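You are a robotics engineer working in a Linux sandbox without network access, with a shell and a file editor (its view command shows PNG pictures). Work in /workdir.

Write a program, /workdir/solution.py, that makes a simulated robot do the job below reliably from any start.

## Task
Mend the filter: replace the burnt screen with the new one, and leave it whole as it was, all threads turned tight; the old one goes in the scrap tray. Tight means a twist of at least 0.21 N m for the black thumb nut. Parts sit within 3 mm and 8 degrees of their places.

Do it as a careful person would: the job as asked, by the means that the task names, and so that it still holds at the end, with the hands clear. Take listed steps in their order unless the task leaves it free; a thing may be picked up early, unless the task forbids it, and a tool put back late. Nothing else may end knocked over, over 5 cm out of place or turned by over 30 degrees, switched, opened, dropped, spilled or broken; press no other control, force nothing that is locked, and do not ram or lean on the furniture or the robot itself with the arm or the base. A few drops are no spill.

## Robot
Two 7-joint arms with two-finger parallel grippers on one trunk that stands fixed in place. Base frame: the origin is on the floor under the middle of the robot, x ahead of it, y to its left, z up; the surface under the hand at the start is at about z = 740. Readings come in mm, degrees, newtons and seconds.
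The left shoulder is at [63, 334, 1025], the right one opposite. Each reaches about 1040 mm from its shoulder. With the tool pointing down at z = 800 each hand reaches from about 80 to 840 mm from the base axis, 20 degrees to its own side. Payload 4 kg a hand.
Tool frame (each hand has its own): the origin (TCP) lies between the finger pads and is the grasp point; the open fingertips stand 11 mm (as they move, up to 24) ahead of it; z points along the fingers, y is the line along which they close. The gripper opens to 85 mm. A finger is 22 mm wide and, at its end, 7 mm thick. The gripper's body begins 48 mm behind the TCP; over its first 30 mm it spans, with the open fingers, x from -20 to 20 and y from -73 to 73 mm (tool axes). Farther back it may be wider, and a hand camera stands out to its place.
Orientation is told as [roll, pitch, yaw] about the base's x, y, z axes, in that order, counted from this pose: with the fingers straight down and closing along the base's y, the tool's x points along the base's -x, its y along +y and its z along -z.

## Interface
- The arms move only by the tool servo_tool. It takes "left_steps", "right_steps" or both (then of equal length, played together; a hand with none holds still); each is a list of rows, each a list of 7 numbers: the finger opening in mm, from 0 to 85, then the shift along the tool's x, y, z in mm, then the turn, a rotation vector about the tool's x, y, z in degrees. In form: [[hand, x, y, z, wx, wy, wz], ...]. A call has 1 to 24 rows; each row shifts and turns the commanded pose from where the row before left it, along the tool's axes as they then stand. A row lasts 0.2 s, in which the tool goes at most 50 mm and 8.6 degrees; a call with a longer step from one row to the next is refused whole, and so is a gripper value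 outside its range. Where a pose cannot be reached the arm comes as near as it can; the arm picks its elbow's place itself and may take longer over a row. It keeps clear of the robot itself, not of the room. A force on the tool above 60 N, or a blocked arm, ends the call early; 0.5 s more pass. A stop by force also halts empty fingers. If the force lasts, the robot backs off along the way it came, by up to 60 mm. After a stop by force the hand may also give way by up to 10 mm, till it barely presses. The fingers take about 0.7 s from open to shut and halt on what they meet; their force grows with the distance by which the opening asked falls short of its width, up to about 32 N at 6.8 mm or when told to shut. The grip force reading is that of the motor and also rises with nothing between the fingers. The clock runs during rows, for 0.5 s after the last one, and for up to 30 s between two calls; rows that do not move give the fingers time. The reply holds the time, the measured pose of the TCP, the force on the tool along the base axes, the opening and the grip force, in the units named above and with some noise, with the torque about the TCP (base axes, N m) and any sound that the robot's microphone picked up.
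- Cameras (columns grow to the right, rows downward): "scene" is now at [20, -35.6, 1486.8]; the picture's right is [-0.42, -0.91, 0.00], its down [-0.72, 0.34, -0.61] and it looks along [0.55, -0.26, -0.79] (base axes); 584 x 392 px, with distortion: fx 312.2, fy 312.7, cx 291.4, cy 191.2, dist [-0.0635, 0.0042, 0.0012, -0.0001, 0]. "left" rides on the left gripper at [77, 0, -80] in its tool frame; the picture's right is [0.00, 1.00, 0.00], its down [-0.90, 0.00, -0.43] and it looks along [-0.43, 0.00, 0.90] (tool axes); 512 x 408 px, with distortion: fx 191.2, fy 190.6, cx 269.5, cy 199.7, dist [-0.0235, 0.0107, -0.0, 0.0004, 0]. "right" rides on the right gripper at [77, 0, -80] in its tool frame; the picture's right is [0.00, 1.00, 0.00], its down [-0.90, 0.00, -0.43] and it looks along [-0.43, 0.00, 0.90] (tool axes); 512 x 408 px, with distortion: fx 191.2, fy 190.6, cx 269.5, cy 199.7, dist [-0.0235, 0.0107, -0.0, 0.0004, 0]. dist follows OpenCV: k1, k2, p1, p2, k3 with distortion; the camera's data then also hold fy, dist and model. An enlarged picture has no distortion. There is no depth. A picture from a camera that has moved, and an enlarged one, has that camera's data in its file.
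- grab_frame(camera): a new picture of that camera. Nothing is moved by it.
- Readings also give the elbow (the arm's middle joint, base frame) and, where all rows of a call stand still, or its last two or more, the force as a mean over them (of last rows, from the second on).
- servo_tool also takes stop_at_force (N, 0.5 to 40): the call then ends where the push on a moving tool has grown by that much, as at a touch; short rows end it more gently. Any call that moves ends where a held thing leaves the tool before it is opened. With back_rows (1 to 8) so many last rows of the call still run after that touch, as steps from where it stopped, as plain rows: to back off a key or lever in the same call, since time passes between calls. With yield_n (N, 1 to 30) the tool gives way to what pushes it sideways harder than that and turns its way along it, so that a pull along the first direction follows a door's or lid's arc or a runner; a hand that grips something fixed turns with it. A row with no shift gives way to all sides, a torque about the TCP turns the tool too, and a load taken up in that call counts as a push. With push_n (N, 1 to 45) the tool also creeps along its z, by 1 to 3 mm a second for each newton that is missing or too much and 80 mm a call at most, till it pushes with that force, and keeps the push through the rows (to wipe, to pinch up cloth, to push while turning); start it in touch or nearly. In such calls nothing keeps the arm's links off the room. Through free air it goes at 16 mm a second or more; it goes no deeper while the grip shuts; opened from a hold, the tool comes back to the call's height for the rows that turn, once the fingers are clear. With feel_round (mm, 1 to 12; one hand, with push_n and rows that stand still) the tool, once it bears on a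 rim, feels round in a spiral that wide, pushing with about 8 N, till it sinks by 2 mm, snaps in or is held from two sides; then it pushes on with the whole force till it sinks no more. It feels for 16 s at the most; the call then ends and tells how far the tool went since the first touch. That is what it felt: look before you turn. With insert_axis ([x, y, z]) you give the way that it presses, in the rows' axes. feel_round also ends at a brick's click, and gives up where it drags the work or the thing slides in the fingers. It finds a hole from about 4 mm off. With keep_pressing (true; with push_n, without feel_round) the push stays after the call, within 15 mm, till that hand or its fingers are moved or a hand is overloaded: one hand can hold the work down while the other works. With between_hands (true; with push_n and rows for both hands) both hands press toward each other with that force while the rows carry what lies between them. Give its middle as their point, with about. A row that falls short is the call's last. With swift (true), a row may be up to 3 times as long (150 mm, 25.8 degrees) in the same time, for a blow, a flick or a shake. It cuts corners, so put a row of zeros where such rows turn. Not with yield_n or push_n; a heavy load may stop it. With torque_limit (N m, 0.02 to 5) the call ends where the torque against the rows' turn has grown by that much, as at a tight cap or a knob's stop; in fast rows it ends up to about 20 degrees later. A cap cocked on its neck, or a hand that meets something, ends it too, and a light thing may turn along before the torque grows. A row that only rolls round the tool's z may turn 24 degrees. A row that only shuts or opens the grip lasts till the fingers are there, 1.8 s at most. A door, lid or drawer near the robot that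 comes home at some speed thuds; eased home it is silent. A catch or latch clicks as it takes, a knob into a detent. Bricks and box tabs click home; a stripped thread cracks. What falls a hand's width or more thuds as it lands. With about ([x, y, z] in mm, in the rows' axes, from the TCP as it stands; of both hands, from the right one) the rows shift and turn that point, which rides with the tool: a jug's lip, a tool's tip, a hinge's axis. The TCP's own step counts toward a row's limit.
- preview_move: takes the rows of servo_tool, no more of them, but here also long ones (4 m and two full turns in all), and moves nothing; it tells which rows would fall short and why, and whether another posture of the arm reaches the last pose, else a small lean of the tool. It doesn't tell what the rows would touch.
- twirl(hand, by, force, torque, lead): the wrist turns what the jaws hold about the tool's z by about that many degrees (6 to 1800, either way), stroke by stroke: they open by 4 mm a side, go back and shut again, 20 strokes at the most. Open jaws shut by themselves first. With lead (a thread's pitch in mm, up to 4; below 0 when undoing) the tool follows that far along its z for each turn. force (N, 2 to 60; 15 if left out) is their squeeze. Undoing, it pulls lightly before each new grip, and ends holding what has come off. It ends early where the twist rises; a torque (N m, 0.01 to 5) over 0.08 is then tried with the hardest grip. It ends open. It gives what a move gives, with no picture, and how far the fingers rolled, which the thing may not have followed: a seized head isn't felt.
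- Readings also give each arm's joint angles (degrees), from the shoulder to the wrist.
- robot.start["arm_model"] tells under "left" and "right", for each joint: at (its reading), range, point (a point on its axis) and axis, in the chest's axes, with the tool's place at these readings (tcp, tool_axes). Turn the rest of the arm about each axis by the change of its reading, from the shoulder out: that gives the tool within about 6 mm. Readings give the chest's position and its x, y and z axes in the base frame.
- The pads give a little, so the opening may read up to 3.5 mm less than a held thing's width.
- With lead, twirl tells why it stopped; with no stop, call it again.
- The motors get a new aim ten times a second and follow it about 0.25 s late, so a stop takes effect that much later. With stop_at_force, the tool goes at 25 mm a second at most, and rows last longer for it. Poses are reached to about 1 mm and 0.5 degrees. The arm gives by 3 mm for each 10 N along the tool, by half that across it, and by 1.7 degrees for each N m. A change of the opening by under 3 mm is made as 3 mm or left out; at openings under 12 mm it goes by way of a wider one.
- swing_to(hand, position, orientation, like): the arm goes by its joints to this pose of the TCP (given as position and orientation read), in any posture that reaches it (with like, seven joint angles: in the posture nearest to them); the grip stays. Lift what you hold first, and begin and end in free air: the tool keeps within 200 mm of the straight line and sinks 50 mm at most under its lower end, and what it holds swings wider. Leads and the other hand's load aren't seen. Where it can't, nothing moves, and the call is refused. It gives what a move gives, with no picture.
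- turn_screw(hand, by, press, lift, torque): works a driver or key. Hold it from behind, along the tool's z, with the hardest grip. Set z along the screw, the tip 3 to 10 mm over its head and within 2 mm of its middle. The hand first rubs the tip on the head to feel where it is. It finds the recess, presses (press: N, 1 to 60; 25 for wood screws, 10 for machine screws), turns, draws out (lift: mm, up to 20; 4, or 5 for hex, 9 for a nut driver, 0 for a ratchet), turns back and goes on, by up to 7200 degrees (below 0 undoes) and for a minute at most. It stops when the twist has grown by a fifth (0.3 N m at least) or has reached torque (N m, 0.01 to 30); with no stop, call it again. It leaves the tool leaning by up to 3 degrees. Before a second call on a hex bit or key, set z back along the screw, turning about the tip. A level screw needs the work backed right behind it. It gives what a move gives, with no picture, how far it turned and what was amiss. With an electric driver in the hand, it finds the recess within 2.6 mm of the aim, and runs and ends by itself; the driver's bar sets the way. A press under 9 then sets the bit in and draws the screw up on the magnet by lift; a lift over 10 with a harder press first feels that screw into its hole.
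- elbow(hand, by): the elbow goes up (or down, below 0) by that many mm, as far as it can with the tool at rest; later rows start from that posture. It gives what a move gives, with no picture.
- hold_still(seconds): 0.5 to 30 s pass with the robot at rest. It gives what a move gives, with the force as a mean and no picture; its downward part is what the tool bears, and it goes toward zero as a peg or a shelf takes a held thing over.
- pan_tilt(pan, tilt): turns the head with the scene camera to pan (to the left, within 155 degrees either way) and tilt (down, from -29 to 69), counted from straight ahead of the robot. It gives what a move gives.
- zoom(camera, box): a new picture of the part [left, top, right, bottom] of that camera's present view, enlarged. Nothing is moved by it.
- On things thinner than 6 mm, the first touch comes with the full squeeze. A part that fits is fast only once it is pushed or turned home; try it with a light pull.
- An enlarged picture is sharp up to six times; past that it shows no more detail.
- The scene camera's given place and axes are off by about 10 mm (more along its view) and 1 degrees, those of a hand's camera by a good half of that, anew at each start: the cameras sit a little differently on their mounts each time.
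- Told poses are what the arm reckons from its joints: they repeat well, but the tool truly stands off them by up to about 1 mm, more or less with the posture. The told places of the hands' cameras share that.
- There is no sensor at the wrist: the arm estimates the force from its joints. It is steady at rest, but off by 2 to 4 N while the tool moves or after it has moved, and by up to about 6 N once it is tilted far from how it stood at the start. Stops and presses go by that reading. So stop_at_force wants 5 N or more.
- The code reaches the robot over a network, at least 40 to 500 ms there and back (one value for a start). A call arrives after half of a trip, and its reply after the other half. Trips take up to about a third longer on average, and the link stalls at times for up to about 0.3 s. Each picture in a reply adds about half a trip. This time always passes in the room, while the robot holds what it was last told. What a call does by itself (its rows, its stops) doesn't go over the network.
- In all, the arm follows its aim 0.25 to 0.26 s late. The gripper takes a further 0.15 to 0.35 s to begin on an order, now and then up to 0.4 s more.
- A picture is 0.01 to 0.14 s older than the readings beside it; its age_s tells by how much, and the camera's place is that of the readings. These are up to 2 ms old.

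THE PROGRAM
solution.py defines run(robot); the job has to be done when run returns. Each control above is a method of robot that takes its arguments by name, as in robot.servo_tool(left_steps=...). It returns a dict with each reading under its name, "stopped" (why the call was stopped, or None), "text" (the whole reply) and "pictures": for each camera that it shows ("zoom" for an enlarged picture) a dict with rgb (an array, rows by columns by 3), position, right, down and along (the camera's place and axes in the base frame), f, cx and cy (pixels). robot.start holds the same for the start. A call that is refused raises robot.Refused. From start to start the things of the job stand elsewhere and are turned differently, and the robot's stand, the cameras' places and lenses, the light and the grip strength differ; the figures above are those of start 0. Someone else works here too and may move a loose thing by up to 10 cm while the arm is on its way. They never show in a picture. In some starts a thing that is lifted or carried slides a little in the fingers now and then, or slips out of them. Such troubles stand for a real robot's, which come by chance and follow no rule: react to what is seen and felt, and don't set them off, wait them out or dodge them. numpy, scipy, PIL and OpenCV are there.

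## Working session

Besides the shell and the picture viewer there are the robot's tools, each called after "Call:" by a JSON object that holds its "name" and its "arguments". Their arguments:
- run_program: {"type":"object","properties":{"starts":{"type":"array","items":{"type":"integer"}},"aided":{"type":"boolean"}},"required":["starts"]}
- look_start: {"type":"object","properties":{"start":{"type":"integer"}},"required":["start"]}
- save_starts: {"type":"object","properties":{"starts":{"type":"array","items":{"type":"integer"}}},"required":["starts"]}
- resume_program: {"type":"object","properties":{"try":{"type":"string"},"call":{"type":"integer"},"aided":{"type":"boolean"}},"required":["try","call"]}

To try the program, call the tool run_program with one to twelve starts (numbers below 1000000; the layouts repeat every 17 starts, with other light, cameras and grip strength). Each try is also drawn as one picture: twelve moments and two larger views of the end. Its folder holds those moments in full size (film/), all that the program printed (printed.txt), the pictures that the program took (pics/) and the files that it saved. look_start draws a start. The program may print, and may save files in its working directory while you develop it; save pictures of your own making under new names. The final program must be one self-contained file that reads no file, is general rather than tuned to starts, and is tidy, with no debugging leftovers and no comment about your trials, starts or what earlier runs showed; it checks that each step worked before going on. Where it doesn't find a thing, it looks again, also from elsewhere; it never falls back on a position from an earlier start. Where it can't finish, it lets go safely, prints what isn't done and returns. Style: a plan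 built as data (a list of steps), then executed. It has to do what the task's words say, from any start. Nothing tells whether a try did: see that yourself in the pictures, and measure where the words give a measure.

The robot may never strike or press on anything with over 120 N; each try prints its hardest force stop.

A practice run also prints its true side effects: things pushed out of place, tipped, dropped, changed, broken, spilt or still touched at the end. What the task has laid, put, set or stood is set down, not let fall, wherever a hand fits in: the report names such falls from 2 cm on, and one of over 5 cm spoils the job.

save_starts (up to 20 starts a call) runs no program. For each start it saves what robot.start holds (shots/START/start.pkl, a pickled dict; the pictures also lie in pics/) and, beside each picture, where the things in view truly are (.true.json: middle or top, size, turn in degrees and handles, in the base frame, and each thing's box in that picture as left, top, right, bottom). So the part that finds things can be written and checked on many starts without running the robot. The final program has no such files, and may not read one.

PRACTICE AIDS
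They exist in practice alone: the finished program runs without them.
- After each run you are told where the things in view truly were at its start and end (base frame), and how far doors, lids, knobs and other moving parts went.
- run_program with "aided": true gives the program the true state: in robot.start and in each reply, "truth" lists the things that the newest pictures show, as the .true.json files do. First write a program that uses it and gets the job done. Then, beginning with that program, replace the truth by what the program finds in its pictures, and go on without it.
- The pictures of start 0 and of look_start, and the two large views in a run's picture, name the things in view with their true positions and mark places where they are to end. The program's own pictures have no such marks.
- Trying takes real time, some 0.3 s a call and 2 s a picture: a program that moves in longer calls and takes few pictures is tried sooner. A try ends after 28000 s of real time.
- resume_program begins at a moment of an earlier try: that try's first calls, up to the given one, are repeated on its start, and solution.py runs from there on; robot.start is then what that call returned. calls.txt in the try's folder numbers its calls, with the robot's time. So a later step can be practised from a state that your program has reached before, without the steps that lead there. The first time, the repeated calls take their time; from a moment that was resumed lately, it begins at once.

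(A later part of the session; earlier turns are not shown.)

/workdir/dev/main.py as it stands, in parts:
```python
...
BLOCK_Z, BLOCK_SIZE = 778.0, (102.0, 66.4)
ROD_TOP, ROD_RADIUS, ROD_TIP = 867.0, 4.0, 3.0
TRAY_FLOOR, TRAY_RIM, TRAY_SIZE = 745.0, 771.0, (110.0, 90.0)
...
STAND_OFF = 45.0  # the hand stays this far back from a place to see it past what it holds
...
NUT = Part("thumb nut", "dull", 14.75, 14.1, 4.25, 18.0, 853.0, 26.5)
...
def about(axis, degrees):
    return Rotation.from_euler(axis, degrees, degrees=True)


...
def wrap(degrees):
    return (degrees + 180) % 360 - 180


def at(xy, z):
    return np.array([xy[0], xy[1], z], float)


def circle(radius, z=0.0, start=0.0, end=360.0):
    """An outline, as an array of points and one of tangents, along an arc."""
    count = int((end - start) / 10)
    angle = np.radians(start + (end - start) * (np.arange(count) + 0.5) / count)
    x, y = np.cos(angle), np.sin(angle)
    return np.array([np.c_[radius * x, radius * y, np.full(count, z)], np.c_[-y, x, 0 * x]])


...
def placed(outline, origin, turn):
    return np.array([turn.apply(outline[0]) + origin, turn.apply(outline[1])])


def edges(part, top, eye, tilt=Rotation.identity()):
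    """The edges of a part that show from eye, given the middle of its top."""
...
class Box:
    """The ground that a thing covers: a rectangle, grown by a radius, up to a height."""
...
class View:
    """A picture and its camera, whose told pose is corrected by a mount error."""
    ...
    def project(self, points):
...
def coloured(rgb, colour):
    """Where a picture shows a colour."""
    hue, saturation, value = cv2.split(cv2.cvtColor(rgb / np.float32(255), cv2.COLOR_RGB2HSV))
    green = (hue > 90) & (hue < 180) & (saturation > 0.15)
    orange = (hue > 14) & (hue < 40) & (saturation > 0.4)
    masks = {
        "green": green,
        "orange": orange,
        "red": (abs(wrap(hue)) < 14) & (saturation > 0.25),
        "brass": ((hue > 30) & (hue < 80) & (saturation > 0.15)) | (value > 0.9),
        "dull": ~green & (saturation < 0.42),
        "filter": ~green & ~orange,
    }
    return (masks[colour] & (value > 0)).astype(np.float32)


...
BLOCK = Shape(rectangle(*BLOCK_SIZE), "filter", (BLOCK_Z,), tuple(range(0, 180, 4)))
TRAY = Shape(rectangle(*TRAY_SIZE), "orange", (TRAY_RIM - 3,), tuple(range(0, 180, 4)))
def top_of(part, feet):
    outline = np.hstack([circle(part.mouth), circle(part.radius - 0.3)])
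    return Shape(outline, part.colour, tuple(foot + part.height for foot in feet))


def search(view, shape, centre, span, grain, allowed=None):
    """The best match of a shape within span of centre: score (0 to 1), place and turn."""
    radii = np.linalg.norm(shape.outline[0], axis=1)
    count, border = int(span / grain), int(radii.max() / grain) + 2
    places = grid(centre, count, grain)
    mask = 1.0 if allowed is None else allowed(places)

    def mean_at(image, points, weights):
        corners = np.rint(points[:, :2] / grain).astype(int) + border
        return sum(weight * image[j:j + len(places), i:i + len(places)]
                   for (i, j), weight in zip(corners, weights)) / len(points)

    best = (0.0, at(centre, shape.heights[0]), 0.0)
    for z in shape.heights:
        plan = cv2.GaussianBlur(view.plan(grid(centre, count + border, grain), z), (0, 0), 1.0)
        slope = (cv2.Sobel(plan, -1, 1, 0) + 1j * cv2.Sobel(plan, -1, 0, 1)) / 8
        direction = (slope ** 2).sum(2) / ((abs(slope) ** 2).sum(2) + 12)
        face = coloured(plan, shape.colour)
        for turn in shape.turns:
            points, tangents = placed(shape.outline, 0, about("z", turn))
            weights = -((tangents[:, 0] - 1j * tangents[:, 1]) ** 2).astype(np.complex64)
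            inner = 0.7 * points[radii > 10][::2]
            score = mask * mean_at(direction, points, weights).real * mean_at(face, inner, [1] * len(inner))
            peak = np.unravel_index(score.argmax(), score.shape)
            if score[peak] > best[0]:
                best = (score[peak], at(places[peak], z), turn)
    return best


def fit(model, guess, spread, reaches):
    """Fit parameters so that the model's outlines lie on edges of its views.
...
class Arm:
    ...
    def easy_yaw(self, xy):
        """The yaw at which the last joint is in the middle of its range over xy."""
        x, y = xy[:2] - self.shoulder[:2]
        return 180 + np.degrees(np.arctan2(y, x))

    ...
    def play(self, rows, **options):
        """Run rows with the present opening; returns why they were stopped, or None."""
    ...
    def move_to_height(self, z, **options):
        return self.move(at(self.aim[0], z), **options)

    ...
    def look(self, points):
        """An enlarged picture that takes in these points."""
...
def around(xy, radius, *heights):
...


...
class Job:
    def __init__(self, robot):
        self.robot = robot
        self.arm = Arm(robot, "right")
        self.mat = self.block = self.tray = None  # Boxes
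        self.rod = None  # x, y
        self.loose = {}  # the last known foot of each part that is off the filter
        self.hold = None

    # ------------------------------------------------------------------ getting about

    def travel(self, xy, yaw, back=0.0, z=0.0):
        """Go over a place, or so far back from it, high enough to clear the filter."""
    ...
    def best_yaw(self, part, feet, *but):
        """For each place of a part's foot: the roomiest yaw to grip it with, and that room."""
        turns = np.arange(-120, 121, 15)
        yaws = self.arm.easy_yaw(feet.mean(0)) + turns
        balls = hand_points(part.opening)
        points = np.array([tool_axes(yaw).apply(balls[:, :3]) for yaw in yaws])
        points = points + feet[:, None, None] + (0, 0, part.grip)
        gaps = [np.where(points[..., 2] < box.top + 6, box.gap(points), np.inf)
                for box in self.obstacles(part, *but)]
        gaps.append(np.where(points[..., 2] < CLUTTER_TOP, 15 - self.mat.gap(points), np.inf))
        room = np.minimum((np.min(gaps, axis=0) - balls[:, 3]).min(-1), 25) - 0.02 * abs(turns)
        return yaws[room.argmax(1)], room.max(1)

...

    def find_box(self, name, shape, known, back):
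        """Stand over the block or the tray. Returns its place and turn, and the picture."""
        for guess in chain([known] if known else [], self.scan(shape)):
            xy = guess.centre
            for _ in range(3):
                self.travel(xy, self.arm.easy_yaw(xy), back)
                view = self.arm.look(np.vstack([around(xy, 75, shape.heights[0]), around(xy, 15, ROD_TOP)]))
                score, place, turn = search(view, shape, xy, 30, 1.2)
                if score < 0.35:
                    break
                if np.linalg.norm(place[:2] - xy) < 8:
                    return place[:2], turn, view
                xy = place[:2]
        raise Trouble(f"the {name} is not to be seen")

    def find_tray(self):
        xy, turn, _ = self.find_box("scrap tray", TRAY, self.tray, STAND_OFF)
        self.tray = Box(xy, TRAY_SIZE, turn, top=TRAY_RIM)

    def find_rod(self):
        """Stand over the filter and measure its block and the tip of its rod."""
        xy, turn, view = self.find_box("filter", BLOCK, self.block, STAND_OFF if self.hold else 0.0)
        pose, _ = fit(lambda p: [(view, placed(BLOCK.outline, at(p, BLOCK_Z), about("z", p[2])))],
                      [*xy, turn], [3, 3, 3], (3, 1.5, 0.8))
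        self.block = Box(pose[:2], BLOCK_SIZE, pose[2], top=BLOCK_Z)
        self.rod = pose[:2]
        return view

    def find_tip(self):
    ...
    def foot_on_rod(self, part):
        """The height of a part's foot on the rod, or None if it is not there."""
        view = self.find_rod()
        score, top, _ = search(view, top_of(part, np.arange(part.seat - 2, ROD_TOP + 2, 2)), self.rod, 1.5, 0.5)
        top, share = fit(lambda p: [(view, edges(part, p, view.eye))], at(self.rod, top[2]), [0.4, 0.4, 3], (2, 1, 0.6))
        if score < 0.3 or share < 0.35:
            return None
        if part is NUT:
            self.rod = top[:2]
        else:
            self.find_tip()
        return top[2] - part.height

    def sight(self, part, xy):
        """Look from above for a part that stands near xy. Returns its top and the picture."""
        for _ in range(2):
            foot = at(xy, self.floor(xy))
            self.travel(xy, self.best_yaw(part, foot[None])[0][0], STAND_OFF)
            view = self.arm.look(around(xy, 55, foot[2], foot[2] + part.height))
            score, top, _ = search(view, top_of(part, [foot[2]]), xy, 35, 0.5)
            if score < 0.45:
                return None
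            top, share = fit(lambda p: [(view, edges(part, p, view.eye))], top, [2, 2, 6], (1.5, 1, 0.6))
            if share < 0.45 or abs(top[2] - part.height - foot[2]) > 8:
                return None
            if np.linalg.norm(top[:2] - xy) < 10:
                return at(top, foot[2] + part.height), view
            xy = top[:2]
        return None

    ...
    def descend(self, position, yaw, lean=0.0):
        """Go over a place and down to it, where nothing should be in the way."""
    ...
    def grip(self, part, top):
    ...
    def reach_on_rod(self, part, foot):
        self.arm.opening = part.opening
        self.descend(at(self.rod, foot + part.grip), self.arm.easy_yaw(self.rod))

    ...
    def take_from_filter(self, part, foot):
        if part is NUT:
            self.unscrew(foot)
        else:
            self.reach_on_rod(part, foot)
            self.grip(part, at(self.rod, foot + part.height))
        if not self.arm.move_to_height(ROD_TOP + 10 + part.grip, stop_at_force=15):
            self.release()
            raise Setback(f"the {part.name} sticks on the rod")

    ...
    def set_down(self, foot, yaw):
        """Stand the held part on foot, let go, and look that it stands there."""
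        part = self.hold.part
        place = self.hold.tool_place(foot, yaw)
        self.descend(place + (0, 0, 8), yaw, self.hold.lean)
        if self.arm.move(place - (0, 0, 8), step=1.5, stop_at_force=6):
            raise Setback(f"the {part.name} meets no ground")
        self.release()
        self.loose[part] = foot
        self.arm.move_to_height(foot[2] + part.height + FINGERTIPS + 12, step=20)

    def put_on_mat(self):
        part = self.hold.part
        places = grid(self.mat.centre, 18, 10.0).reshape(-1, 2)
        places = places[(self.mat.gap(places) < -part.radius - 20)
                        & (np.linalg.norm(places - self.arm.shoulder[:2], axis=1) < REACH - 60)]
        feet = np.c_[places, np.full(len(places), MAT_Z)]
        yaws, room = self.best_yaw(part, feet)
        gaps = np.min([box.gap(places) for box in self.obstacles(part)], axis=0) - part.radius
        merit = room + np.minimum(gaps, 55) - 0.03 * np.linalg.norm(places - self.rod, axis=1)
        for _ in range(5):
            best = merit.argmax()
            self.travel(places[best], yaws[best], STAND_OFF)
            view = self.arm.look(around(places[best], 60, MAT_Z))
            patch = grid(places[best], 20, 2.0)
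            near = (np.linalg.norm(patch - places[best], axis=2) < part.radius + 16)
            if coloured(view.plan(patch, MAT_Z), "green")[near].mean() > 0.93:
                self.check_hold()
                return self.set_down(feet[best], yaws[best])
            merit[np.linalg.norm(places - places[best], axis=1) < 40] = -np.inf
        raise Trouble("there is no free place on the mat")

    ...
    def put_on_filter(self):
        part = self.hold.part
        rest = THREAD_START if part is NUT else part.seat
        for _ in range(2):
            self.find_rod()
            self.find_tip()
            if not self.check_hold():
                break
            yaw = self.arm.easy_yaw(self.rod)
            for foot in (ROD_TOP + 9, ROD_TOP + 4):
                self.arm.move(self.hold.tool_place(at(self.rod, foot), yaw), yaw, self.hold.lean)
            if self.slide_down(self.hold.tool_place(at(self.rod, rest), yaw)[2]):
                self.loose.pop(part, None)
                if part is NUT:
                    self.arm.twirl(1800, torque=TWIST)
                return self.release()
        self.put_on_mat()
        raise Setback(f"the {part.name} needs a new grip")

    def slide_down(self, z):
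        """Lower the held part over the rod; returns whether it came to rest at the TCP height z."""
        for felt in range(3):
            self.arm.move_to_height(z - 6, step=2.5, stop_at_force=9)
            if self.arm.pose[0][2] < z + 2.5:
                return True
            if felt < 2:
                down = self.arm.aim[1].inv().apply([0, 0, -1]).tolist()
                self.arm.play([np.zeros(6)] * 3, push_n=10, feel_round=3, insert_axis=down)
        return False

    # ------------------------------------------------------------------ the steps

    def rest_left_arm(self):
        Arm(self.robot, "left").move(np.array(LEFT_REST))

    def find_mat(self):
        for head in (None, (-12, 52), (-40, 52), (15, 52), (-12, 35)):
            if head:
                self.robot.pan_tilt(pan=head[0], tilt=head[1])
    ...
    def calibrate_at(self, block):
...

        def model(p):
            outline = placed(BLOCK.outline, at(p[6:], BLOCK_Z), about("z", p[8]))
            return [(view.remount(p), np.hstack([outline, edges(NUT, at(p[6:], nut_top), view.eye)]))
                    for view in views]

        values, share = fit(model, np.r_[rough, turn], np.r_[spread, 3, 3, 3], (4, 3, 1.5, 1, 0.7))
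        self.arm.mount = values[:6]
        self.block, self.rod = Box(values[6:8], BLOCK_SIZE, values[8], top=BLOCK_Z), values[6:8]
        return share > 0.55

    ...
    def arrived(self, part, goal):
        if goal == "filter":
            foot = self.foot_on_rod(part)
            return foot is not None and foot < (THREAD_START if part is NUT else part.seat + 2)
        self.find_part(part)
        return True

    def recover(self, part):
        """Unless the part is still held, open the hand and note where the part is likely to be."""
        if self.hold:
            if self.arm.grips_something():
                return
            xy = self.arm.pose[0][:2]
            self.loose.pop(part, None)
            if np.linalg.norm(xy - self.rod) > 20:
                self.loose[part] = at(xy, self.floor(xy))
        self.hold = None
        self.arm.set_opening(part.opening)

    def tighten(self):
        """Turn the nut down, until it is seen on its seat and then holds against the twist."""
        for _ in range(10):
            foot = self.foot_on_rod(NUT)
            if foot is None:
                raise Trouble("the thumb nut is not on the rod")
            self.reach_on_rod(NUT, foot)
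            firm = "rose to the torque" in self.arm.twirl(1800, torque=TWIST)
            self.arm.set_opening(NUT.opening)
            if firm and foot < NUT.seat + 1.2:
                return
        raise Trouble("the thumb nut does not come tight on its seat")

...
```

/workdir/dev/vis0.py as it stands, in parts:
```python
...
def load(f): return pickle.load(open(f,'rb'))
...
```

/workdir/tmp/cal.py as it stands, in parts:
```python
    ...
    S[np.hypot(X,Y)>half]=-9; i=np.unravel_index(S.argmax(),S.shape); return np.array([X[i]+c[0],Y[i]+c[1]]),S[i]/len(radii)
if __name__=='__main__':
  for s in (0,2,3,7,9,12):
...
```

View /workdir/runs/009_start9/film.png

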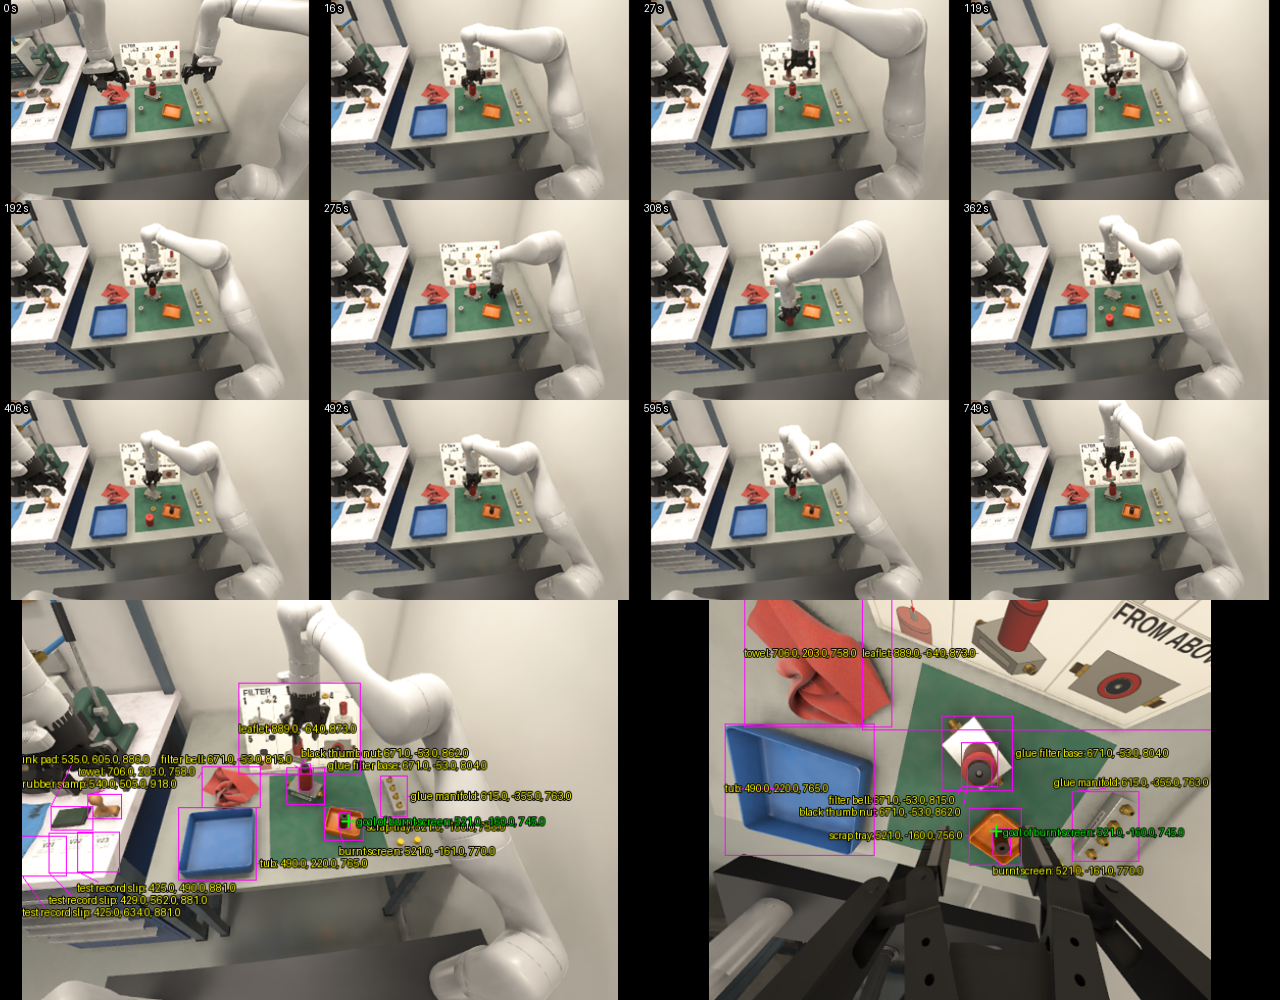

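```bash
cd /workdir; cat > tmp/summ.py <<'E'
import sys,re,glob,numpy as np
for d in sorted(glob.glob(f'runs/{sys.argv[1]}_start*'),key=lambda x:int(x.split('start')[1])):
    L=open(d+'/log.txt').read().split('\n'); print('==',d,L[-2][:7],L[-2][-25:-10])
    stack={}; sc={}; holds=[]; tips=[]; ev=[]; cur=''; held=None; feet=[]; tw=[]
    for l in L:
        m=re.match(r'\s*([\d.]+) #(\d+)\s* ',l)
        if not m: 
            if l: ev.append(l[:150])
            continue
        body=l[m.end():]; depth=len(l)-len(body); body=body.strip(); pos=f'{m[1]}#{m[2]}'
        depth=len(l)-len(l[12:].lstrip())
        if body.startswith('>'):
            stack[depth]=body.split()[1]
            if 'transfer' in body: cur=body[11:].replace('screen retainer','ring').replace('thumb ','').replace(' screen','').replace(', ','>')
        ctx=stack.get(depth-1,'')
        if body.startswith('!') and ctx in('','transfer','arrived') or 'recover' in body or 'feel_round' in body or 'let_go' in body or '-> None' in body or '-> False' in body: ev.append(pos+' '+cur+' '+body[:230])
        if body.startswith('< search'): sc.setdefault(ctx+':s',[]).append(float(re.search(r'-> \(([\d.]+)',body)[1]))
        if body.startswith('< fit'): sc.setdefault(ctx+':f',[]).append(float(re.search(r'([\d.]+)\)$',body)[1]))
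        if body.startswith('< hold'):
            v=np.array(re.findall(r'-?\d+\.\d*',body),float)
            if len(v)==3: held=v
            else:
                dv=v[:3]-(held if held is not None and 'nut>mat' not in cur else [0,0,8.5]); holds.append(f'{cur} {dv[0]:.1f},{dv[1]:.1f},{dv[2]:.1f}/{v[3]:.1f}')
        if body.startswith('< tip'): tips.append(np.array(re.findall(r'-?\d+\.\d*',body),float)[:2])
        if body.startswith('< foot_on_rod') and 'None' not in body: feet.append(body.split()[-1][:5])
        if body.startswith('. twirl'): tw.append(re.search(r'rolled: (-?\d+)',body)[1]+('T' if 'rose' in body else 'O' if 'come off' in body else '?'+body[-80:] if 'stopped' in body else ''))
        if body.startswith('T') and re.search(r'tilt ([5-9]|\d\d)',body): ev.append(pos+' '+cur+' '+body[:200])
    print('  min',' '.join(f'{k[:9]}{k[-2:]} {min(v):.2f}' for k,v in sc.items()))
    print('  hold',' | '.join(holds))
    if tips: print('  tip ptp',np.ptp(tips,axis=0).round(1),'feet',' '.join(feet),'twirl',' '.join(tw))
    for e in ev[:int(sys.argv[2]) if len(sys.argv)>2 else 12]: print('  *',e)
E
python tmp/summ.py 009; grep -A4 "> slide_down" runs/009_start9/log.txt | cut -c1-170 | grep servo;  tail -32 runs/009_start9/log.txt | grep -v "search\|fit fn" | cut -c1-250
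```

```text
== runs/009_start0  742.7  7 real 1502.797
  min calibrate:s 0.90 calibrate:s 0.75 calibrate:f 0.75 find_tray:s 0.89 find_part:s 0.98 sight:s:s 0.85 sight:f:f 0.86 find_rod::s 0.63 find_rod::f 0.59 foot_on_r:s 0.60 foot_on_r:f 0.62 check_hol:f 0.89 check_hol:s 0.74 find_tip::f 0.78 take_loos:s 0.75 take_loos:f 0.86
  hold nut>mat 0.1,0.2,1.0/0.8 | bell>mat 0.3,0.1,0.6/-0.1 | ring>mat 0.0,-0.1,0.8/-0.4 | burnt>tray 0.2,0.1,0.2/-0.1 | new>filter 0.1,0.2,0.0/0.2 | ring>filter -0.0,0.2,-0.9/-0.3 | bell>filter 0.3,0.1,0.0/-0.3 | nut>filter 0.0,-0.1,-0.8/0.4
  tip ptp [0.8 0.6] feet 853.6 856.7 859.2 778.6 834.6 784.5 784.5 834.1 779.2 858.0 858.0 854.8 853.5 twirl -910 -730 -550O 910 910 332T 1T
== runs/009_start5  707.7  7 real 1528.824
  min calibrate:s 0.96 calibrate:s 0.77 calibrate:f 0.74 find_tray:s 0.47 find_part:s 0.99 sight:s:s 0.95 sight:f:f 0.86 find_rod::s 0.71 find_rod::f 0.50 foot_on_r:s 0.58 foot_on_r:f 0.58 check_hol:f 0.82 check_hol:s 0.73 find_tip::f 0.47 take_loos:s 0.70 take_loos:f 0.83
  hold nut>mat 0.1,-0.1,1.7/0.4 | bell>mat -0.3,-0.1,0.7/0.5 | ring>mat 0.1,-0.1,1.6/-0.1 | burnt>tray 0.1,-0.2,-0.1/0.1 | new>filter 0.0,-0.1,-0.4/0.2 | ring>filter 0.1,-0.1,-0.1/0.1 | bell>filter 0.1,-0.1,0.0/-0.2 | nut>filter 0.0,0.2,-0.1/0.3
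  tip ptp [1.9 1.5] feet 854.0 857.4 860.2 779.4 835.1 784.1 784.0 834.4 778.6 858.5 858.5 855.3 854.1 twirl -890 -900 -540O 900 900 373T 2T
== runs/009_start9  749.1  9 real 1625.498
  min calibrate:s 0.95 calibrate:s 0.78 calibrate:f 0.82 find_tray:s 0.90 find_part:s 0.98 sight:s:s 0.95 sight:f:f 0.78 find_rod::s 0.58 find_rod::f 0.57 foot_on_r:s 0.57 foot_on_r:f 0.64 check_hol:f 0.75 check_hol:s 0.64 find_tip::f 0.91 take_loos:s 0.78 take_loos:f 0.87
  hold nut>mat 0.0,-0.0,-2.1/0.3 | bell>mat 0.1,-0.2,0.5/0.2 | ring>mat 0.0,0.1,0.5/-0.4 | burnt>tray 0.1,-0.1,-0.1/0.4 | new>filter 0.1,-0.1,0.2/0.2 | ring>filter 0.0,0.0,0.1/-0.2 | bell>filter 0.1,-0.2,0.2/0.2 | nut>filter 0.1,0.1,-0.1/0.5
  tip ptp [0.7 0.4] feet 853.7 856.8 859.1 778.6 834.6 784.4 784.6 834.5 778.8 858.0 858.0 855.0 853.5 twirl -890 -710 -710O 890 890 389T 1T
  * 491.8#172 bell>filter . servo_tool {'push_n': 10, 'feel_round': 3, 'insert_axis': [-0.00349065141522361, -0.0017453177327606357, 0.9999923845803573]} [671.7, -52.8, 835.8] [0.0, 1.0, -152.2] F [0.3, 5.1, 5.2] w 45.9 j7 3.1   []
== runs/009_start12  785.6  19 real 1566.18
  min calibrate:s 0.97 calibrate:s 0.79 calibrate:f 0.78 find_tray:s 0.48 find_part:s 0.99 sight:s:s 0.80 sight:f:f 0.78 find_rod::s 0.72 find_rod::f 0.58 foot_on_r:s 0.68 foot_on_r:f 0.67 check_hol:f 0.85 check_hol:s 0.69 find_tip::f 0.73 take_loos:s 0.78 take_loos:f 0.69
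  hold nut>mat 0.0,0.4,0.2/0.1 | bell>mat 0.1,0.6,0.8/0.3 | ring>mat 0.1,0.1,1.8/0.0 | burnt>tray 0.1,0.2,1.4/0.3 | new>filter 0.1,0.2,-0.6/0.5 | ring>filter 0.1,-0.2,-0.1/0.2 | bell>filter 0.0,0.0,-0.7/0.2 | nut>filter 0.1,0.2,0.5/0.8
  tip ptp [1.3 0.4] feet 853.2 855.6 858.6 778.1 834.5 784.7 784.6 834.4 778.2 857.7 857.7 854.8 853.2 twirl -700 -880 -700O 880 880 404T 0T
 405.8 #127    . servo_tool {'stop_at_force': 9} [671.0, -52.7, 856.5] [0.2, 0.4, -155.1] F [1.7, 0.7, -0.6] w 29.2 j7 0.5   
 409.3 #128    . servo_tool {'stop_at_force': 9} [671.0, -52.6, 830.3] [0.2, 0.4, -155.1] F [0.8, 0.2, 0.3] w 29.2 j7 0.5 TOUCH  
 441.6 #149    . servo_tool {'stop_at_force': 9} [671.5, -52.5, 859.5] [0.1, -0.3, -155.6] F [2.0, -1.8, 0.9] w 32.6 j7 0.3 TOUCH  
 470.9 #170    . servo_tool {'stop_at_force': 9} [672.0, -52.7, 869.5] [0.1, 0.2, -155.5] F [0.1, 0.0, -2.6] w 45.9 j7 0.1   
 473.5 #171    . servo_tool {'stop_at_force': 9} [672.0, -52.5, 851.9] [0.1, 0.2, -155.5] F [-0.3, 0.1, -1.9] w 45.9 j7 0.0 TOUCH  
 491.8 #172    . servo_tool {'push_n': 10, 'feel_round': 3, 'insert_axis': [-0.00349065141522361, -0.0017453177327606357, 0.9999923845803573]} [671.7, -52.8, 835.8] [0.0,
 493.1 #173    . servo_tool {'stop_at_force': 9} [671.7, -52.9, 835.7] [0.2, 0.9, -152.9] F [-2.4, 3.5, 11.6] w 45.9 j7 2.3   
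 525.5 #198    . servo_tool {'stop_at_force': 9} [670.8, -52.8, 887.1] [-0.1, 0.7, -155.3] F [-1.3, 1.0, 7.5] w 29.9 j7 0.0   
 530.6 #202    . servo_tool {'stop_at_force': 9} [670.8, -52.8, 887.1] [-0.1, 0.8, -155.3] F [0.9, 2.1, 0.0] w 29.9 j7 -0.1 TOUCH  
 602.8 #207   > find_rod 
 604.0 #209  < foot_on_rod  -> 858.05
 604.0 #209  > reach_on_rod thumb nut, 858.05
 606.9 #211   . servo_tool {'stop_at_force': 9} [671.5, -52.7, 884.4] [0.1, -0.2, -155.2] F [-0.1, 0.5, -0.2] w 47.6 j7 -0.1   
 671.9 #212  . twirl {'by': 1800, 'force': 30, 'lead': 1.25, 'torque': 0.32} [671.2, -52.8, 882.0] [0.9, 0.0, 34.9] F [1.3, -0.2, -1.0] w 44.5 j7 -160.2   ['fingers rolled: 890.0', 'strokes: 6']
 673.2 #213  > foot_on_rod thumb nut
 673.2 #213   > find_rod 
 679.4 #216    T nut [671.0, -53.0, 863.0] yaw -114.0 tilt 0 foot 854.0
 679.4 #216  < foot_on_rod  -> 855.06
 679.4 #216  > reach_on_rod thumb nut, 855.06
 682.4 #218   . servo_tool {'stop_at_force': 9} [670.6, -52.1, 881.0] [0.2, 0.0, -155.5] F [3.0, 0.2, 0.5] w 47.6 j7 -0.7   
 725.5 #219  . twirl {'by': 1800, 'force': 30, 'lead': 1.25, 'torque': 0.32} [670.6, -52.3, 880.7] [0.6, -0.2, -142.1] F [0.7, -0.5, 0.4] w 44.5 j7 11.4 the twist at the wrist rose to the torque asked for  ['fingers rolled: 389.0', 'strokes: 5', 'sto
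 726.8 #220  > foot_on_rod thumb nut
 726.8 #220   > find_rod 
 729.1 #223  < foot_on_rod  -> 853.54
 729.1 #223  > reach_on_rod thumb nut, 853.54
 732.1 #225   . servo_tool {'stop_at_force': 9} [671.1, -52.8, 879.9] [-0.2, 0.1, -155.2] F [1.7, 0.6, -0.6] w 47.3 j7 -0.5   
 744.9 #226  . twirl {'by': 1800, 'force': 30, 'lead': 1.25, 'torque': 0.32} [671.1, -52.4, 879.9] [-0.1, 0.1, -159.8] F [1.8, 0.5, -0.7] w 44.5 j7 -4.9 the twist at the wrist rose to the torque asked for  ['fingers rolled: 1.0', 'strokes: 2', 'stopp
 746.2 #227 > withdraw 
 749.1 #229 real 1625.4989039897919
```

```bash
cd /workdir; grep -n "tip \[\|shape:orange\|> transfer" runs/009_start5/log.txt | cut -c1-150; awk '$1>446 && $1<474' runs/009_start9/log.txt | cut -c1-200 | grep -v "search"; grep "shape:orange" runs/009_start12/log.txt | cut -c1-150; ls runs/009_start5/pics | grep png | tr '\n' ' ' | head -c 600
```

```text
18:  27.6 #20    < search view, shape:orange, [ 591.  -104.5], 218.50, 2.00, fn -> (0.90, [ 523.  -182.5  768. ], 80)
19:  30.0 #22    < search view, shape:orange, [ 523.  -182.5], 30, 1.20 -> (0.56, [ 527.8 -182.5  768. ], 80)
27:  34.7 #26  > transfer thumb nut, mat
84: 279.9 #57  > transfer bell, mat
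94: 282.1 #60    < tip [ 668.66 -161.21] vs block [ 0.09 -0.42]
123: 311.3 #75  > transfer screen retainer, mat
133: 314.2 #78    < tip [ 667.31 -160.24] vs block [-0.76 -0.45]
161: 339.9 #93  > transfer burnt screen, tray
170: 342.0 #96    < tip [ 667.35 -160.37] vs block [-0.3   0.56]
180: 355.8 #102    < search view, shape:orange, [ 527.8 -182.5], 30, 1.20 -> (0.52, [ 519.4 -181.3  768. ], 80)
181: 356.9 #104    < search view, shape:orange, [ 519.4 -181.3], 30, 1.20 -> (0.47, [ 526.6 -189.7  768. ], 76)
182: 357.9 #106    < search view, shape:orange, [ 526.6 -189.7], 30, 1.20 -> (0.48, [ 521.8 -181.3  768. ], 80)
184: 360.0 #108    < search view, shape:orange, [ 591.  -104.5], 218.50, 2.00, fn -> (0.91, [ 523.  -184.5  768. ], 80)
185: 362.2 #110    < search view, shape:orange, [ 523.  -184.5], 30, 1.20 -> (0.51, [ 521.8 -180.9  768. ], 80)
205: 377.7 #119 > transfer new screen, filter
227: 394.9 #131   < tip [ 667.35 -159.91] vs block [ 0.04 -0.13]
249: 410.0 #141    < tip [ 667.35 -160.19] vs block [-0.02 -0.29]
252: 410.0 #141 > transfer screen retainer, filter
272: 427.3 #153   < tip [ 666.74 -159.76] vs block [-0.47 -0.14]
293: 437.5 #162    < tip [ 667.45 -160.13] vs block [-0.13 -0.34]
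296: 437.5 #162 > transfer bell, filter
318: 455.3 #174   < tip [ 667.38 -160.  ] vs block [ 0.12 -0.11]
340: 470.7 #184    < tip [ 667.26 -160.34] vs block [-0.16 -0.35]
343: 470.7 #184 > transfer thumb nut, filter
365: 488.0 #196   < tip [ 667.39 -160.3 ] vs block [ 0.15 -0.23]
 448.1 #156     < fit fn, [460.04 -15.83 816.  ], (2, 2, 6), (1.50, 1, 0.60) -> ([460.13 -15.91 816.82], 1.00)
 448.1 #156    < sight  -> ([460.13 -15.91 816.  ], view)
 448.1 #156   < find_part  -> ([460.13 -15.91 816.  ], view)
 452.4 #158   . servo_tool {'stop_at_force': 9} [460.1, -15.9, 851.4] [0.0, -0.3, -156.7] F [1.9, -0.7, 0.7] w 63.9 j7 -15.1   
 452.4 #159   < fit fn, [460.13 -15.91 816.  ], (2, 2, 1), (1.50, 1, 0.60) -> ([459.98 -15.83 816.19], 0.94)
 456.6 #161   . servo_tool {'stop_at_force': 9} [460.3, -15.6, 798.9] [-0.1, 0.3, -156.6] F [2.1, -0.3, -0.7] w 63.9 j7 -15.2   
 456.6 #161   > grip bell, [459.98 -15.83 816.19]
 458.5 #162   < hold [ -0.33   0.   -16.99]
 458.5 #162  > put_on_filter 
 458.5 #162   > find_rod 
 462.6 #165    T bell [630.0, -72.0, 914.0] yaw -121.0 tilt 0 foot 876.0 HELD [-0.33 -0.04 20.5 ]
 462.6 #165    < fit fn, (669.94, -52.77, 60), (3, 3, 3), (3, 1.50, 0.80) -> ([670.77 -52.78  58.66], 0.92)
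 462.6 #165   > find_tip 
 462.6 #166    T bell [630.0, -72.0, 914.0] yaw -121.0 tilt 0 foot 876.0 HELD [-0.33 -0.04 20.5 ]
 462.6 #166    < fit fn, [670.77 -52.78], (0.70, 0.70), (1.00, 0.60, 0.40) -> ([670.88 -52.89], 1.00)
 462.6 #166   < tip [670.88 -52.89] vs block [ 0.11 -0.11]
 462.6 #166   > check_hold 
 462.6 #167    T bell [630.0, -72.0, 914.0] yaw -121.0 tilt 0 foot 876.0 HELD [-0.33 -0.04 20.5 ]
 462.6 #167    < fit fn, [ -0.33   0.   -16.99   0.  ], (0.30, 0.50, 2, 1), (1.50, 1, 0.60) -> ([ -0.27  -0.2  -16.76   0.22], 0.96)
 462.6 #167    < fit fn, [ -3.02  -0.13 -14.42   0.  ], (4, 1, 4, 6), (3, 2, 1, 0.60) -> ([ -0.21  -0.22 -16.81   0.24], 0.96)
 462.6 #167   < hold True [ -0.27  -0.2  -16.76] 0.22
 465.4 #169   > slide_down 836.25
 470.9 #170    . servo_tool {'stop_at_force': 9} [672.0, -52.7, 869.5] [0.1, 0.2, -155.5] F [0.1, 0.0, -2.6] w 45.9 j7 0.1   
 473.5 #171    . servo_tool {'stop_at_force': 9} [672.0, -52.5, 851.9] [0.1, 0.2, -155.5] F [-0.3, 0.1, -1.9] w 45.9 j7 0.0 TOUCH  
  34.3 #20    < search view, shape:orange, [ 688.5 -155.5], 217.00, 2.00, fn -> (0.91, [ 576.5 -223.5  768. ], 96)
  37.6 #22    < search view, shape:orange, [ 576.5 -223.5], 30, 1.20 -> (0.48, [ 577.7 -221.1  768. ], 100)
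 394.5 #102    < search view, shape:orange, [ 577.7 -221.1], 30, 1.20 -> (0.78, [ 578.9 -225.9  768. ], 96)
000_left.png 000_right.png 000_scene.png 002_scene.png 005_zoom.png 007_zoom.png 009_zoom.png 012_zoom.png 014_zoom.png 016_zoom.png 019_zoom.png 021_zoom.png 024_zoom.png 026_zoom.png 028_zoom.png 031_zoom.png 033_zoom.png 043_zoom.png 051_zoom.png 058_zoom.png 059_zoom.png 068_zoom.png 070_zoom.png 071_zoom.png 078_zoom.png 079_zoom.png 088_zoom.png 090_zoom.png 091_zoom.png 098_zoom.png 099_zoom.png 108_zoom.png 110_zoom.png 111_zoom.png 117_zoom.png 120_zoom.png 122_zoom.png 124_zoom.png 126_zoom.png 127_zoom.png 136_zoom.png 138_zoom.png 141_zoom.png 147_zoom.png 148_zoom.png 149_zoom.png
```

```bash
cd /workdir; cat > tmp/rv.py <<'E'
import sys,glob,json,pickle,cv2,numpy as np
sys.path.insert(0,'/workdir/dev'); from main import *
np.set_printoptions(precision=2,suppress=True,linewidth=200)
def files(run):
    fs=sorted(glob.glob(f'/workdir/runs/{run}/pics/*_zoom.png'),key=lambda f:int(f.split('/')[-1].split('_')[0])); L=pickle.load(open(f'/workdir/runs/{run}/looks.pkl','rb'))
    return {l[0]:(f,l) for f,l in zip(fs[-len(L):],L)}
def view(run,n):
    f,(n,m,s)=files(run)[n]; p=json.load(open(f[:-4]+'.json')); p['rgb']=cv2.imread(f)[...,::-1]; return View(p,m,s)
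def draw(v,*outs,sc=1):
    im=cv2.resize(np.clip(v.rgb,0,255).astype(np.uint8),None,fx=sc,fy=sc,interpolation=cv2.INTER_CUBIC)
    for o,c in zip(outs,[(0,255,255),(255,0,255),(255,255,0)]):
        for p in v.project(o[0]): cv2.circle(im,tuple(int(round(((x+.5)*sc-.5)*8)) for x in p),9,c,-1,cv2.LINE_AA,3)
    return im
def mont(ims,n,out='/workdir/tmp/m.png',sc=1):
    H=max(i.shape[0] for i in ims); W=max(i.shape[1] for i in ims)
    P=[cv2.copyMakeBorder(i,0,H-i.shape[0],0,W-i.shape[1],0) for i in ims]
    while len(P)%n: P.append(P[0]*0)
    cv2.imwrite(out,cv2.resize(np.vstack([np.hstack(P[k:k+n]) for k in range(0,len(P),n)]),None,fx=sc,fy=sc,interpolation=cv2.INTER_AREA)[...,::-1])
if __name__=='__main__':
    ims=[]
    for a in sys.argv[2:]:
        if 'start' in a: run=a; continue
        im=draw(view(run,int(a))); cv2.putText(im,f'{run} {a}',(4,16),0,.55,(255,255,0),1); ims.append(im)
    mont(ims,4,sc=float(sys.argv[1]))
E
sed -n 86,94p runs/009_start5/log.txt | cut -c1-200; sed -n 28,36p runs/009_start5/log.txt | cut -c1-200; python tmp/rv.py 0.8 009_start5 22 102 59 60 77 131 153 196 009_start12 22 102 009_start9 165 166
```

```text
 279.9 #57    > find_rod 
 282.1 #59     < search view, shape:filter, [ 668.17 -159.58], 30, 1.20 -> (0.92, [ 668.17 -160.78  778.  ], 108)
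 282.1 #59     < fit fn, (668.17, -160.78, 108), (3, 3, 3), (3, 1.50, 0.80) -> ([ 668.58 -160.79  107.35], 0.50)
 282.1 #59    < search view, shape:red, [ 668.58 -160.79], 1.50, 0.50 -> (0.75, [ 667.58 -160.29  853.  ], 0.00)
 282.1 #59    < fit fn, [ 668.58 -160.79  853.  ], (0.40, 0.40, 3), (2, 1, 0.60) -> ([ 668.21 -160.56  854.47], 0.74)
 282.1 #59    > find_tip 
 282.1 #60     T ring [667.0, -161.0, 840.0] yaw -73.0 tilt 0 foot 834.0
 282.1 #60     < fit fn, [ 668.58 -160.79], (0.70, 0.70), (1.00, 0.60, 0.40) -> ([ 668.66 -161.21], 0.47)
 282.1 #60    < tip [ 668.66 -161.21] vs block [ 0.09 -0.42]
  34.7 #26   > foot_on_rod thumb nut
  34.7 #26    > find_rod 
  37.0 #28     < search view, shape:filter, [ 667.21 -160.23], 30, 1.20 -> (0.80, [ 667.21 -160.23  778.  ], 108)
  37.0 #28     < fit fn, (667.21, -160.23, 108), (3, 3, 3), (3, 1.50, 0.80) -> ([ 667.98 -159.57  107.62], 0.53)
  37.0 #28    < search view, shape:dull, [ 667.98 -159.57], 1.50, 0.50 -> (0.73, [ 668.98 -159.57  873.  ], 0.00)
  37.0 #28    < fit fn, [ 667.98 -159.57  873.  ], (0.40, 0.40, 3), (2, 1, 0.60) -> ([ 668.02 -159.89  872.07], 0.75)
  37.0 #28   < foot_on_rod  -> 854.07
  37.0 #28   > take_from_filter thumb nut, 854.07
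  37.0 #28    > unscrew 854.07
```

View /workdir/tmp/m.png

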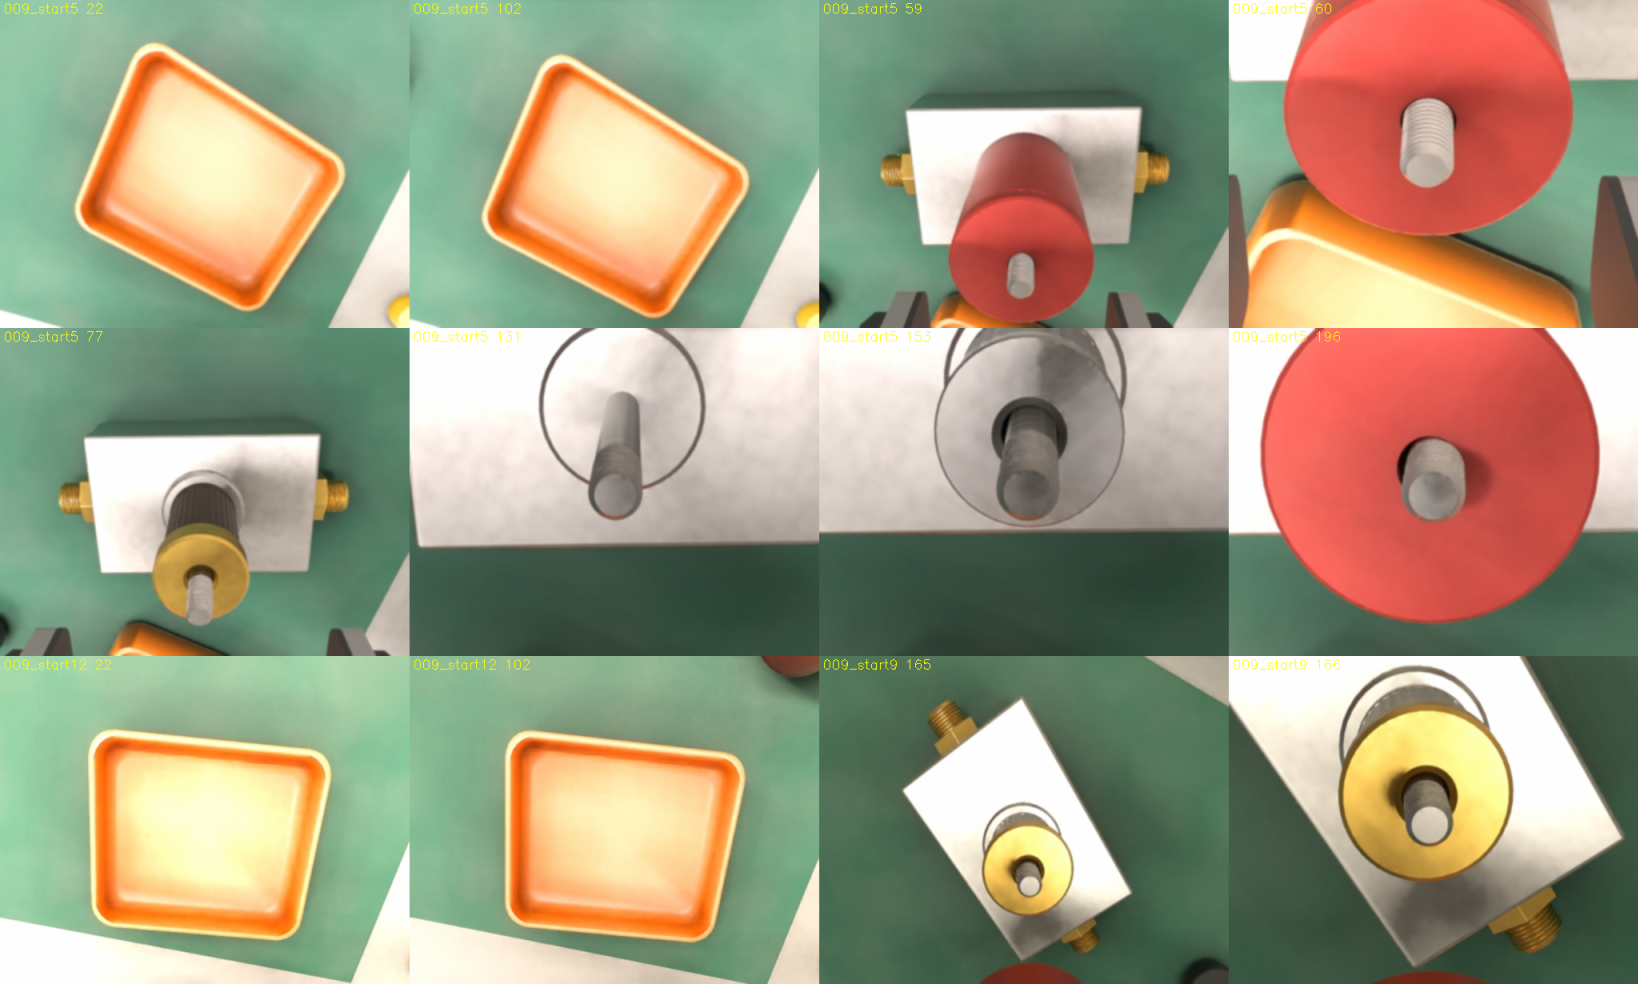

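```bash
cd /workdir; cat > tmp/ed.py <<'E'
s=open('/workdir/dev/main.py').read()
def rep(a,b):
    global s
    assert s.count(a)==1,(s.count(a),a)
    s=s.replace(a,b)
def between(a,b,new):
    global s
    assert s.count(a)==1,(s.count(a),a)
    i=s.index(a); j=s.index(b,i); s=s[:i]+new+s[j:]
def save(): open('/workdir/dev/main.py','w').write(s)
E
python - <<'E'
exec(open('/workdir/tmp/ed.py').read())
rep('''    orange = (hue > 14) & (hue < 40) & (saturation > 0.4)
''','')
rep('''        "orange": orange,
''','''        "orange": (hue > 8) & (hue < 65) & (saturation > 0.2),
''')
rep('''        "filter": ~green & ~orange,''','''        "filter": ~green & ((saturation < 0.45) | (abs(hue - 27) > 13)),''')
rep("inner = 0.7 * points","inner = 0.82 * points")
rep("def find_box(self, name, shape, known, back):","def find_box(self, name, shape, known):")
rep("self.travel(xy, self.arm.easy_yaw(xy), back)","self.travel(xy, self.arm.easy_yaw(xy), STAND_OFF)")
rep('TRAY, self.tray, STAND_OFF)','TRAY, self.tray)')
between("    def find_rod(self):","    def sight(self",'''    def find_filter(self):
        """Stand over the filter and measure its block. Returns the picture."""
        xy, turn, view = self.find_box("filter", BLOCK, self.block)
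        pose, _ = fit(lambda p: [(view, placed(BLOCK.outline, at(p, BLOCK_Z), about("z", p[2])))],
                      [*xy, turn], [3, 3, 3], (3, 1.5, 0.8))
        self.block = Box(pose[:2], BLOCK_SIZE, pose[2], top=BLOCK_Z)
        return view

    def find_rod(self):
        """The place of the rod's bare tip."""
        self.find_filter()
        view = self.arm.look(around(self.block.centre, 10, ROD_TOP))
        xy, _ = fit(lambda p: [(view, placed(circle(ROD_TIP), at(p, ROD_TOP), about("z", 0)))],
                    self.block.centre, [0.7, 0.7], (1.0, 0.6, 0.4))
        return xy

    def foot_on_rod(self, part):
        """The middle of a part's foot on the rod, or None if it is not there."""
        steep = self.find_filter()
        rod = self.block.centre
        self.travel(rod, self.arm.easy_yaw(rod))
        slant = self.arm.look(around(rod, part.radius + 12, part.seat, ROD_TOP + NUT.height))
        score, top, _ = search(slant, top_of(part, np.arange(part.seat - 2, ROD_TOP + 2, 2)), rod, 1.5, 0.5)
        top, share = fit(lambda p: [(view, edges(part, p, view.eye)) for view in (steep, slant)],
                         at(rod, top[2]), [0.7, 0.7, 3], (2, 1, 0.6))
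        return top - (0, 0, part.height) if score > 0.3 and share > 0.4 else None

''')
rep('''        self.descend(at(self.rod, foot + part.grip), self.arm.easy_yaw(self.rod))''','''        self.descend(foot + (0, 0, part.grip), self.arm.easy_yaw(foot))''')
rep("self.grip(part, at(self.rod, foot + part.height))","self.grip(part, foot + (0, 0, part.height))")
rep("np.linalg.norm(places - self.rod, axis=1)","np.linalg.norm(places - self.block.centre, axis=1)")
rep('''            self.find_rod()
            self.find_tip()
''','''            rod = self.find_rod()
''')
rep("yaw = self.arm.easy_yaw(self.rod)","yaw = self.arm.easy_yaw(rod)")
rep("at(self.rod, foot), yaw)","at(rod, foot), yaw)")
rep("at(self.rod, rest)","at(rod, rest)")
rep("self.block, self.rod = Box(values[6:8], BLOCK_SIZE, values[8], top=BLOCK_Z), values[6:8]","self.block = Box(values[6:8], BLOCK_SIZE, values[8], top=BLOCK_Z)")
rep("foot is not None and foot < (","foot is not None and foot[2] < (")
rep("xy - self.rod","xy - self.block.centre")
rep("foot < NUT.seat + 1.2","foot[2] < NUT.seat + 2")
rep("        self.rod = None  # x, y\n","")
rep("ROD_TOP, ROD_RADIUS, ROD_TIP = 867.0, 4.0, 3.0","ROD_TOP, ROD_TIP = 867.0, 3.0  # the height and the radius of the rod's end face")
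between("        for felt in range(3):","    # ------------------------------------------------------------------ the steps",'''        self.arm.move_to_height(z - 6, step=2.5, stop_at_force=10)
        for _ in range(2):
            if self.arm.pose[0][2] > z + 2.5:
                down = self.arm.aim[1].inv().apply([0, 0, -1]).tolist()
                self.arm.play([np.zeros(6)] * 3, push_n=10, feel_round=3, insert_axis=down)
            if self.arm.pose[0][2] > z + 2.5:
                self.arm.move_to_height(z - 6, step=2.5, stop_at_force=10)
        return self.arm.pose[0][2] < z + 2.5

''')
rep('''        turns = np.arange(-120, 121, 15)
        yaws = self.arm.easy_yaw(feet.mean(0)) + turns
''','''        easy = self.arm.easy_yaw(feet.mean(0))
        yaws = 15.0 * (round(easy / 15) + np.arange(-8, 9))
''')
rep("- 0.02 * abs(turns)","- 0.02 * abs(wrap(yaws - self.yaws.get(part, easy)))")
rep('''        self.hold = None

    # ------------------------------------------------------------------ getting''','''        self.yaws = {}  # with which the parts were set down
        self.hold = None

    # ------------------------------------------------------------------ getting''')
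rep("        self.loose[part] = foot\n","        self.loose[part], self.yaws[part] = foot, yaw\n")
save()
E
sed -i "/elif name == 'find_tip'/c\        elif name == 'find_rod': _log('< tip', r, 'vs block', r - a[0].block.centre)" dev/harness.py
sed -i "s/feet.append(body.split()\[-1\]\[:5\])/feet.append(body.strip(' ]').split()[-1][:5])/" tmp/summ.py
grep -n "self.rod" dev/main.py; python tmp/b.py | grep -v raw | awk '{printf "%s | ",$0} NR%4==0{print ""}'; python - <<'E'
import sys; sys.path.insert(0,'/workdir/tmp'); from rv import *
for run,n,c in (('009_start5',22,(521,-185)),('009_start5',102,(521,-185)),('009_start12',22,(578,-223))):
    print(search(view(run,n),TRAY,np.array(c,float),30,1.2))
E
cat dev/main.py dev/harness.py > solution.py; python -c "import solution"
```

```text
0 mat [ 543. -151.] [354. 354.] 0.0 |    cal glue filter base 0.82 [ 2. -2.] 1.0 0.1 |    cal scrap tray 0.92 [-0.  0.] -2.0 0.1 |    cal new screen 0.98 [2. 0.] -81.0 0.0 | 
2 mat [ 574.13 -156.69] [354.75 357.9 ] 0.7440592050552368 |    cal glue filter base 0.66 [3.13 3.31] -4.0 0.1 |    cal scrap tray 0.91 [1.13 0.31] 0.0 0.1 |    cal new screen 0.98 [ 0.13 -1.69] -82.0 0.1 | 
3 mat [ 480.  -101.5] [357. 360.] 90.0 |    cal glue filter base 0.84 [1.  1.5] 1.0 0.1 |    cal scrap tray 0.91 [0.  1.5] -1.0 0.1 |    cal new screen 0.96 [1.  0.5] -85.0 0.0 | 
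7 mat [ 636.  -209.5] [363. 366.] 90.0 |    cal glue filter base 0.8 [1.  0.5] 0.0 0.1 |    cal scrap tray 0.9 [1.  1.5] 1.0 0.1 |    cal new screen 0.74 [ 1.  -0.5] 70.0 0.0 | 
9 mat [579. -82.] [360. 360.] 90.0 |    cal glue filter base 0.68 [ 0. -1.] 1.0 0.1 |    cal scrap tray 0.91 [ 0. -2.] -1.0 0.1 |    cal new screen 0.88 [ 0. -3.] 71.0 0.0 | 
12 mat [ 682.5 -182.5] [363. 363.] 90.0 |    cal glue filter base 0.82 [ 1.5 -0.5] 1.0 0.1 |    cal scrap tray 0.91 [ 0.5 -1.5] 0.0 0.1 |    cal new screen 0.98 [-1.5 -2.5] -74.0 0.1 | 
(np.float32(0.92949134), array([ 522.2, -183.8,  768. ]), 80)
(np.float32(0.93134356), array([ 522.2, -183.8,  768. ]), 80)
(np.float32(0.9290534), array([ 576.8, -223. ,  768. ]), 96)
```

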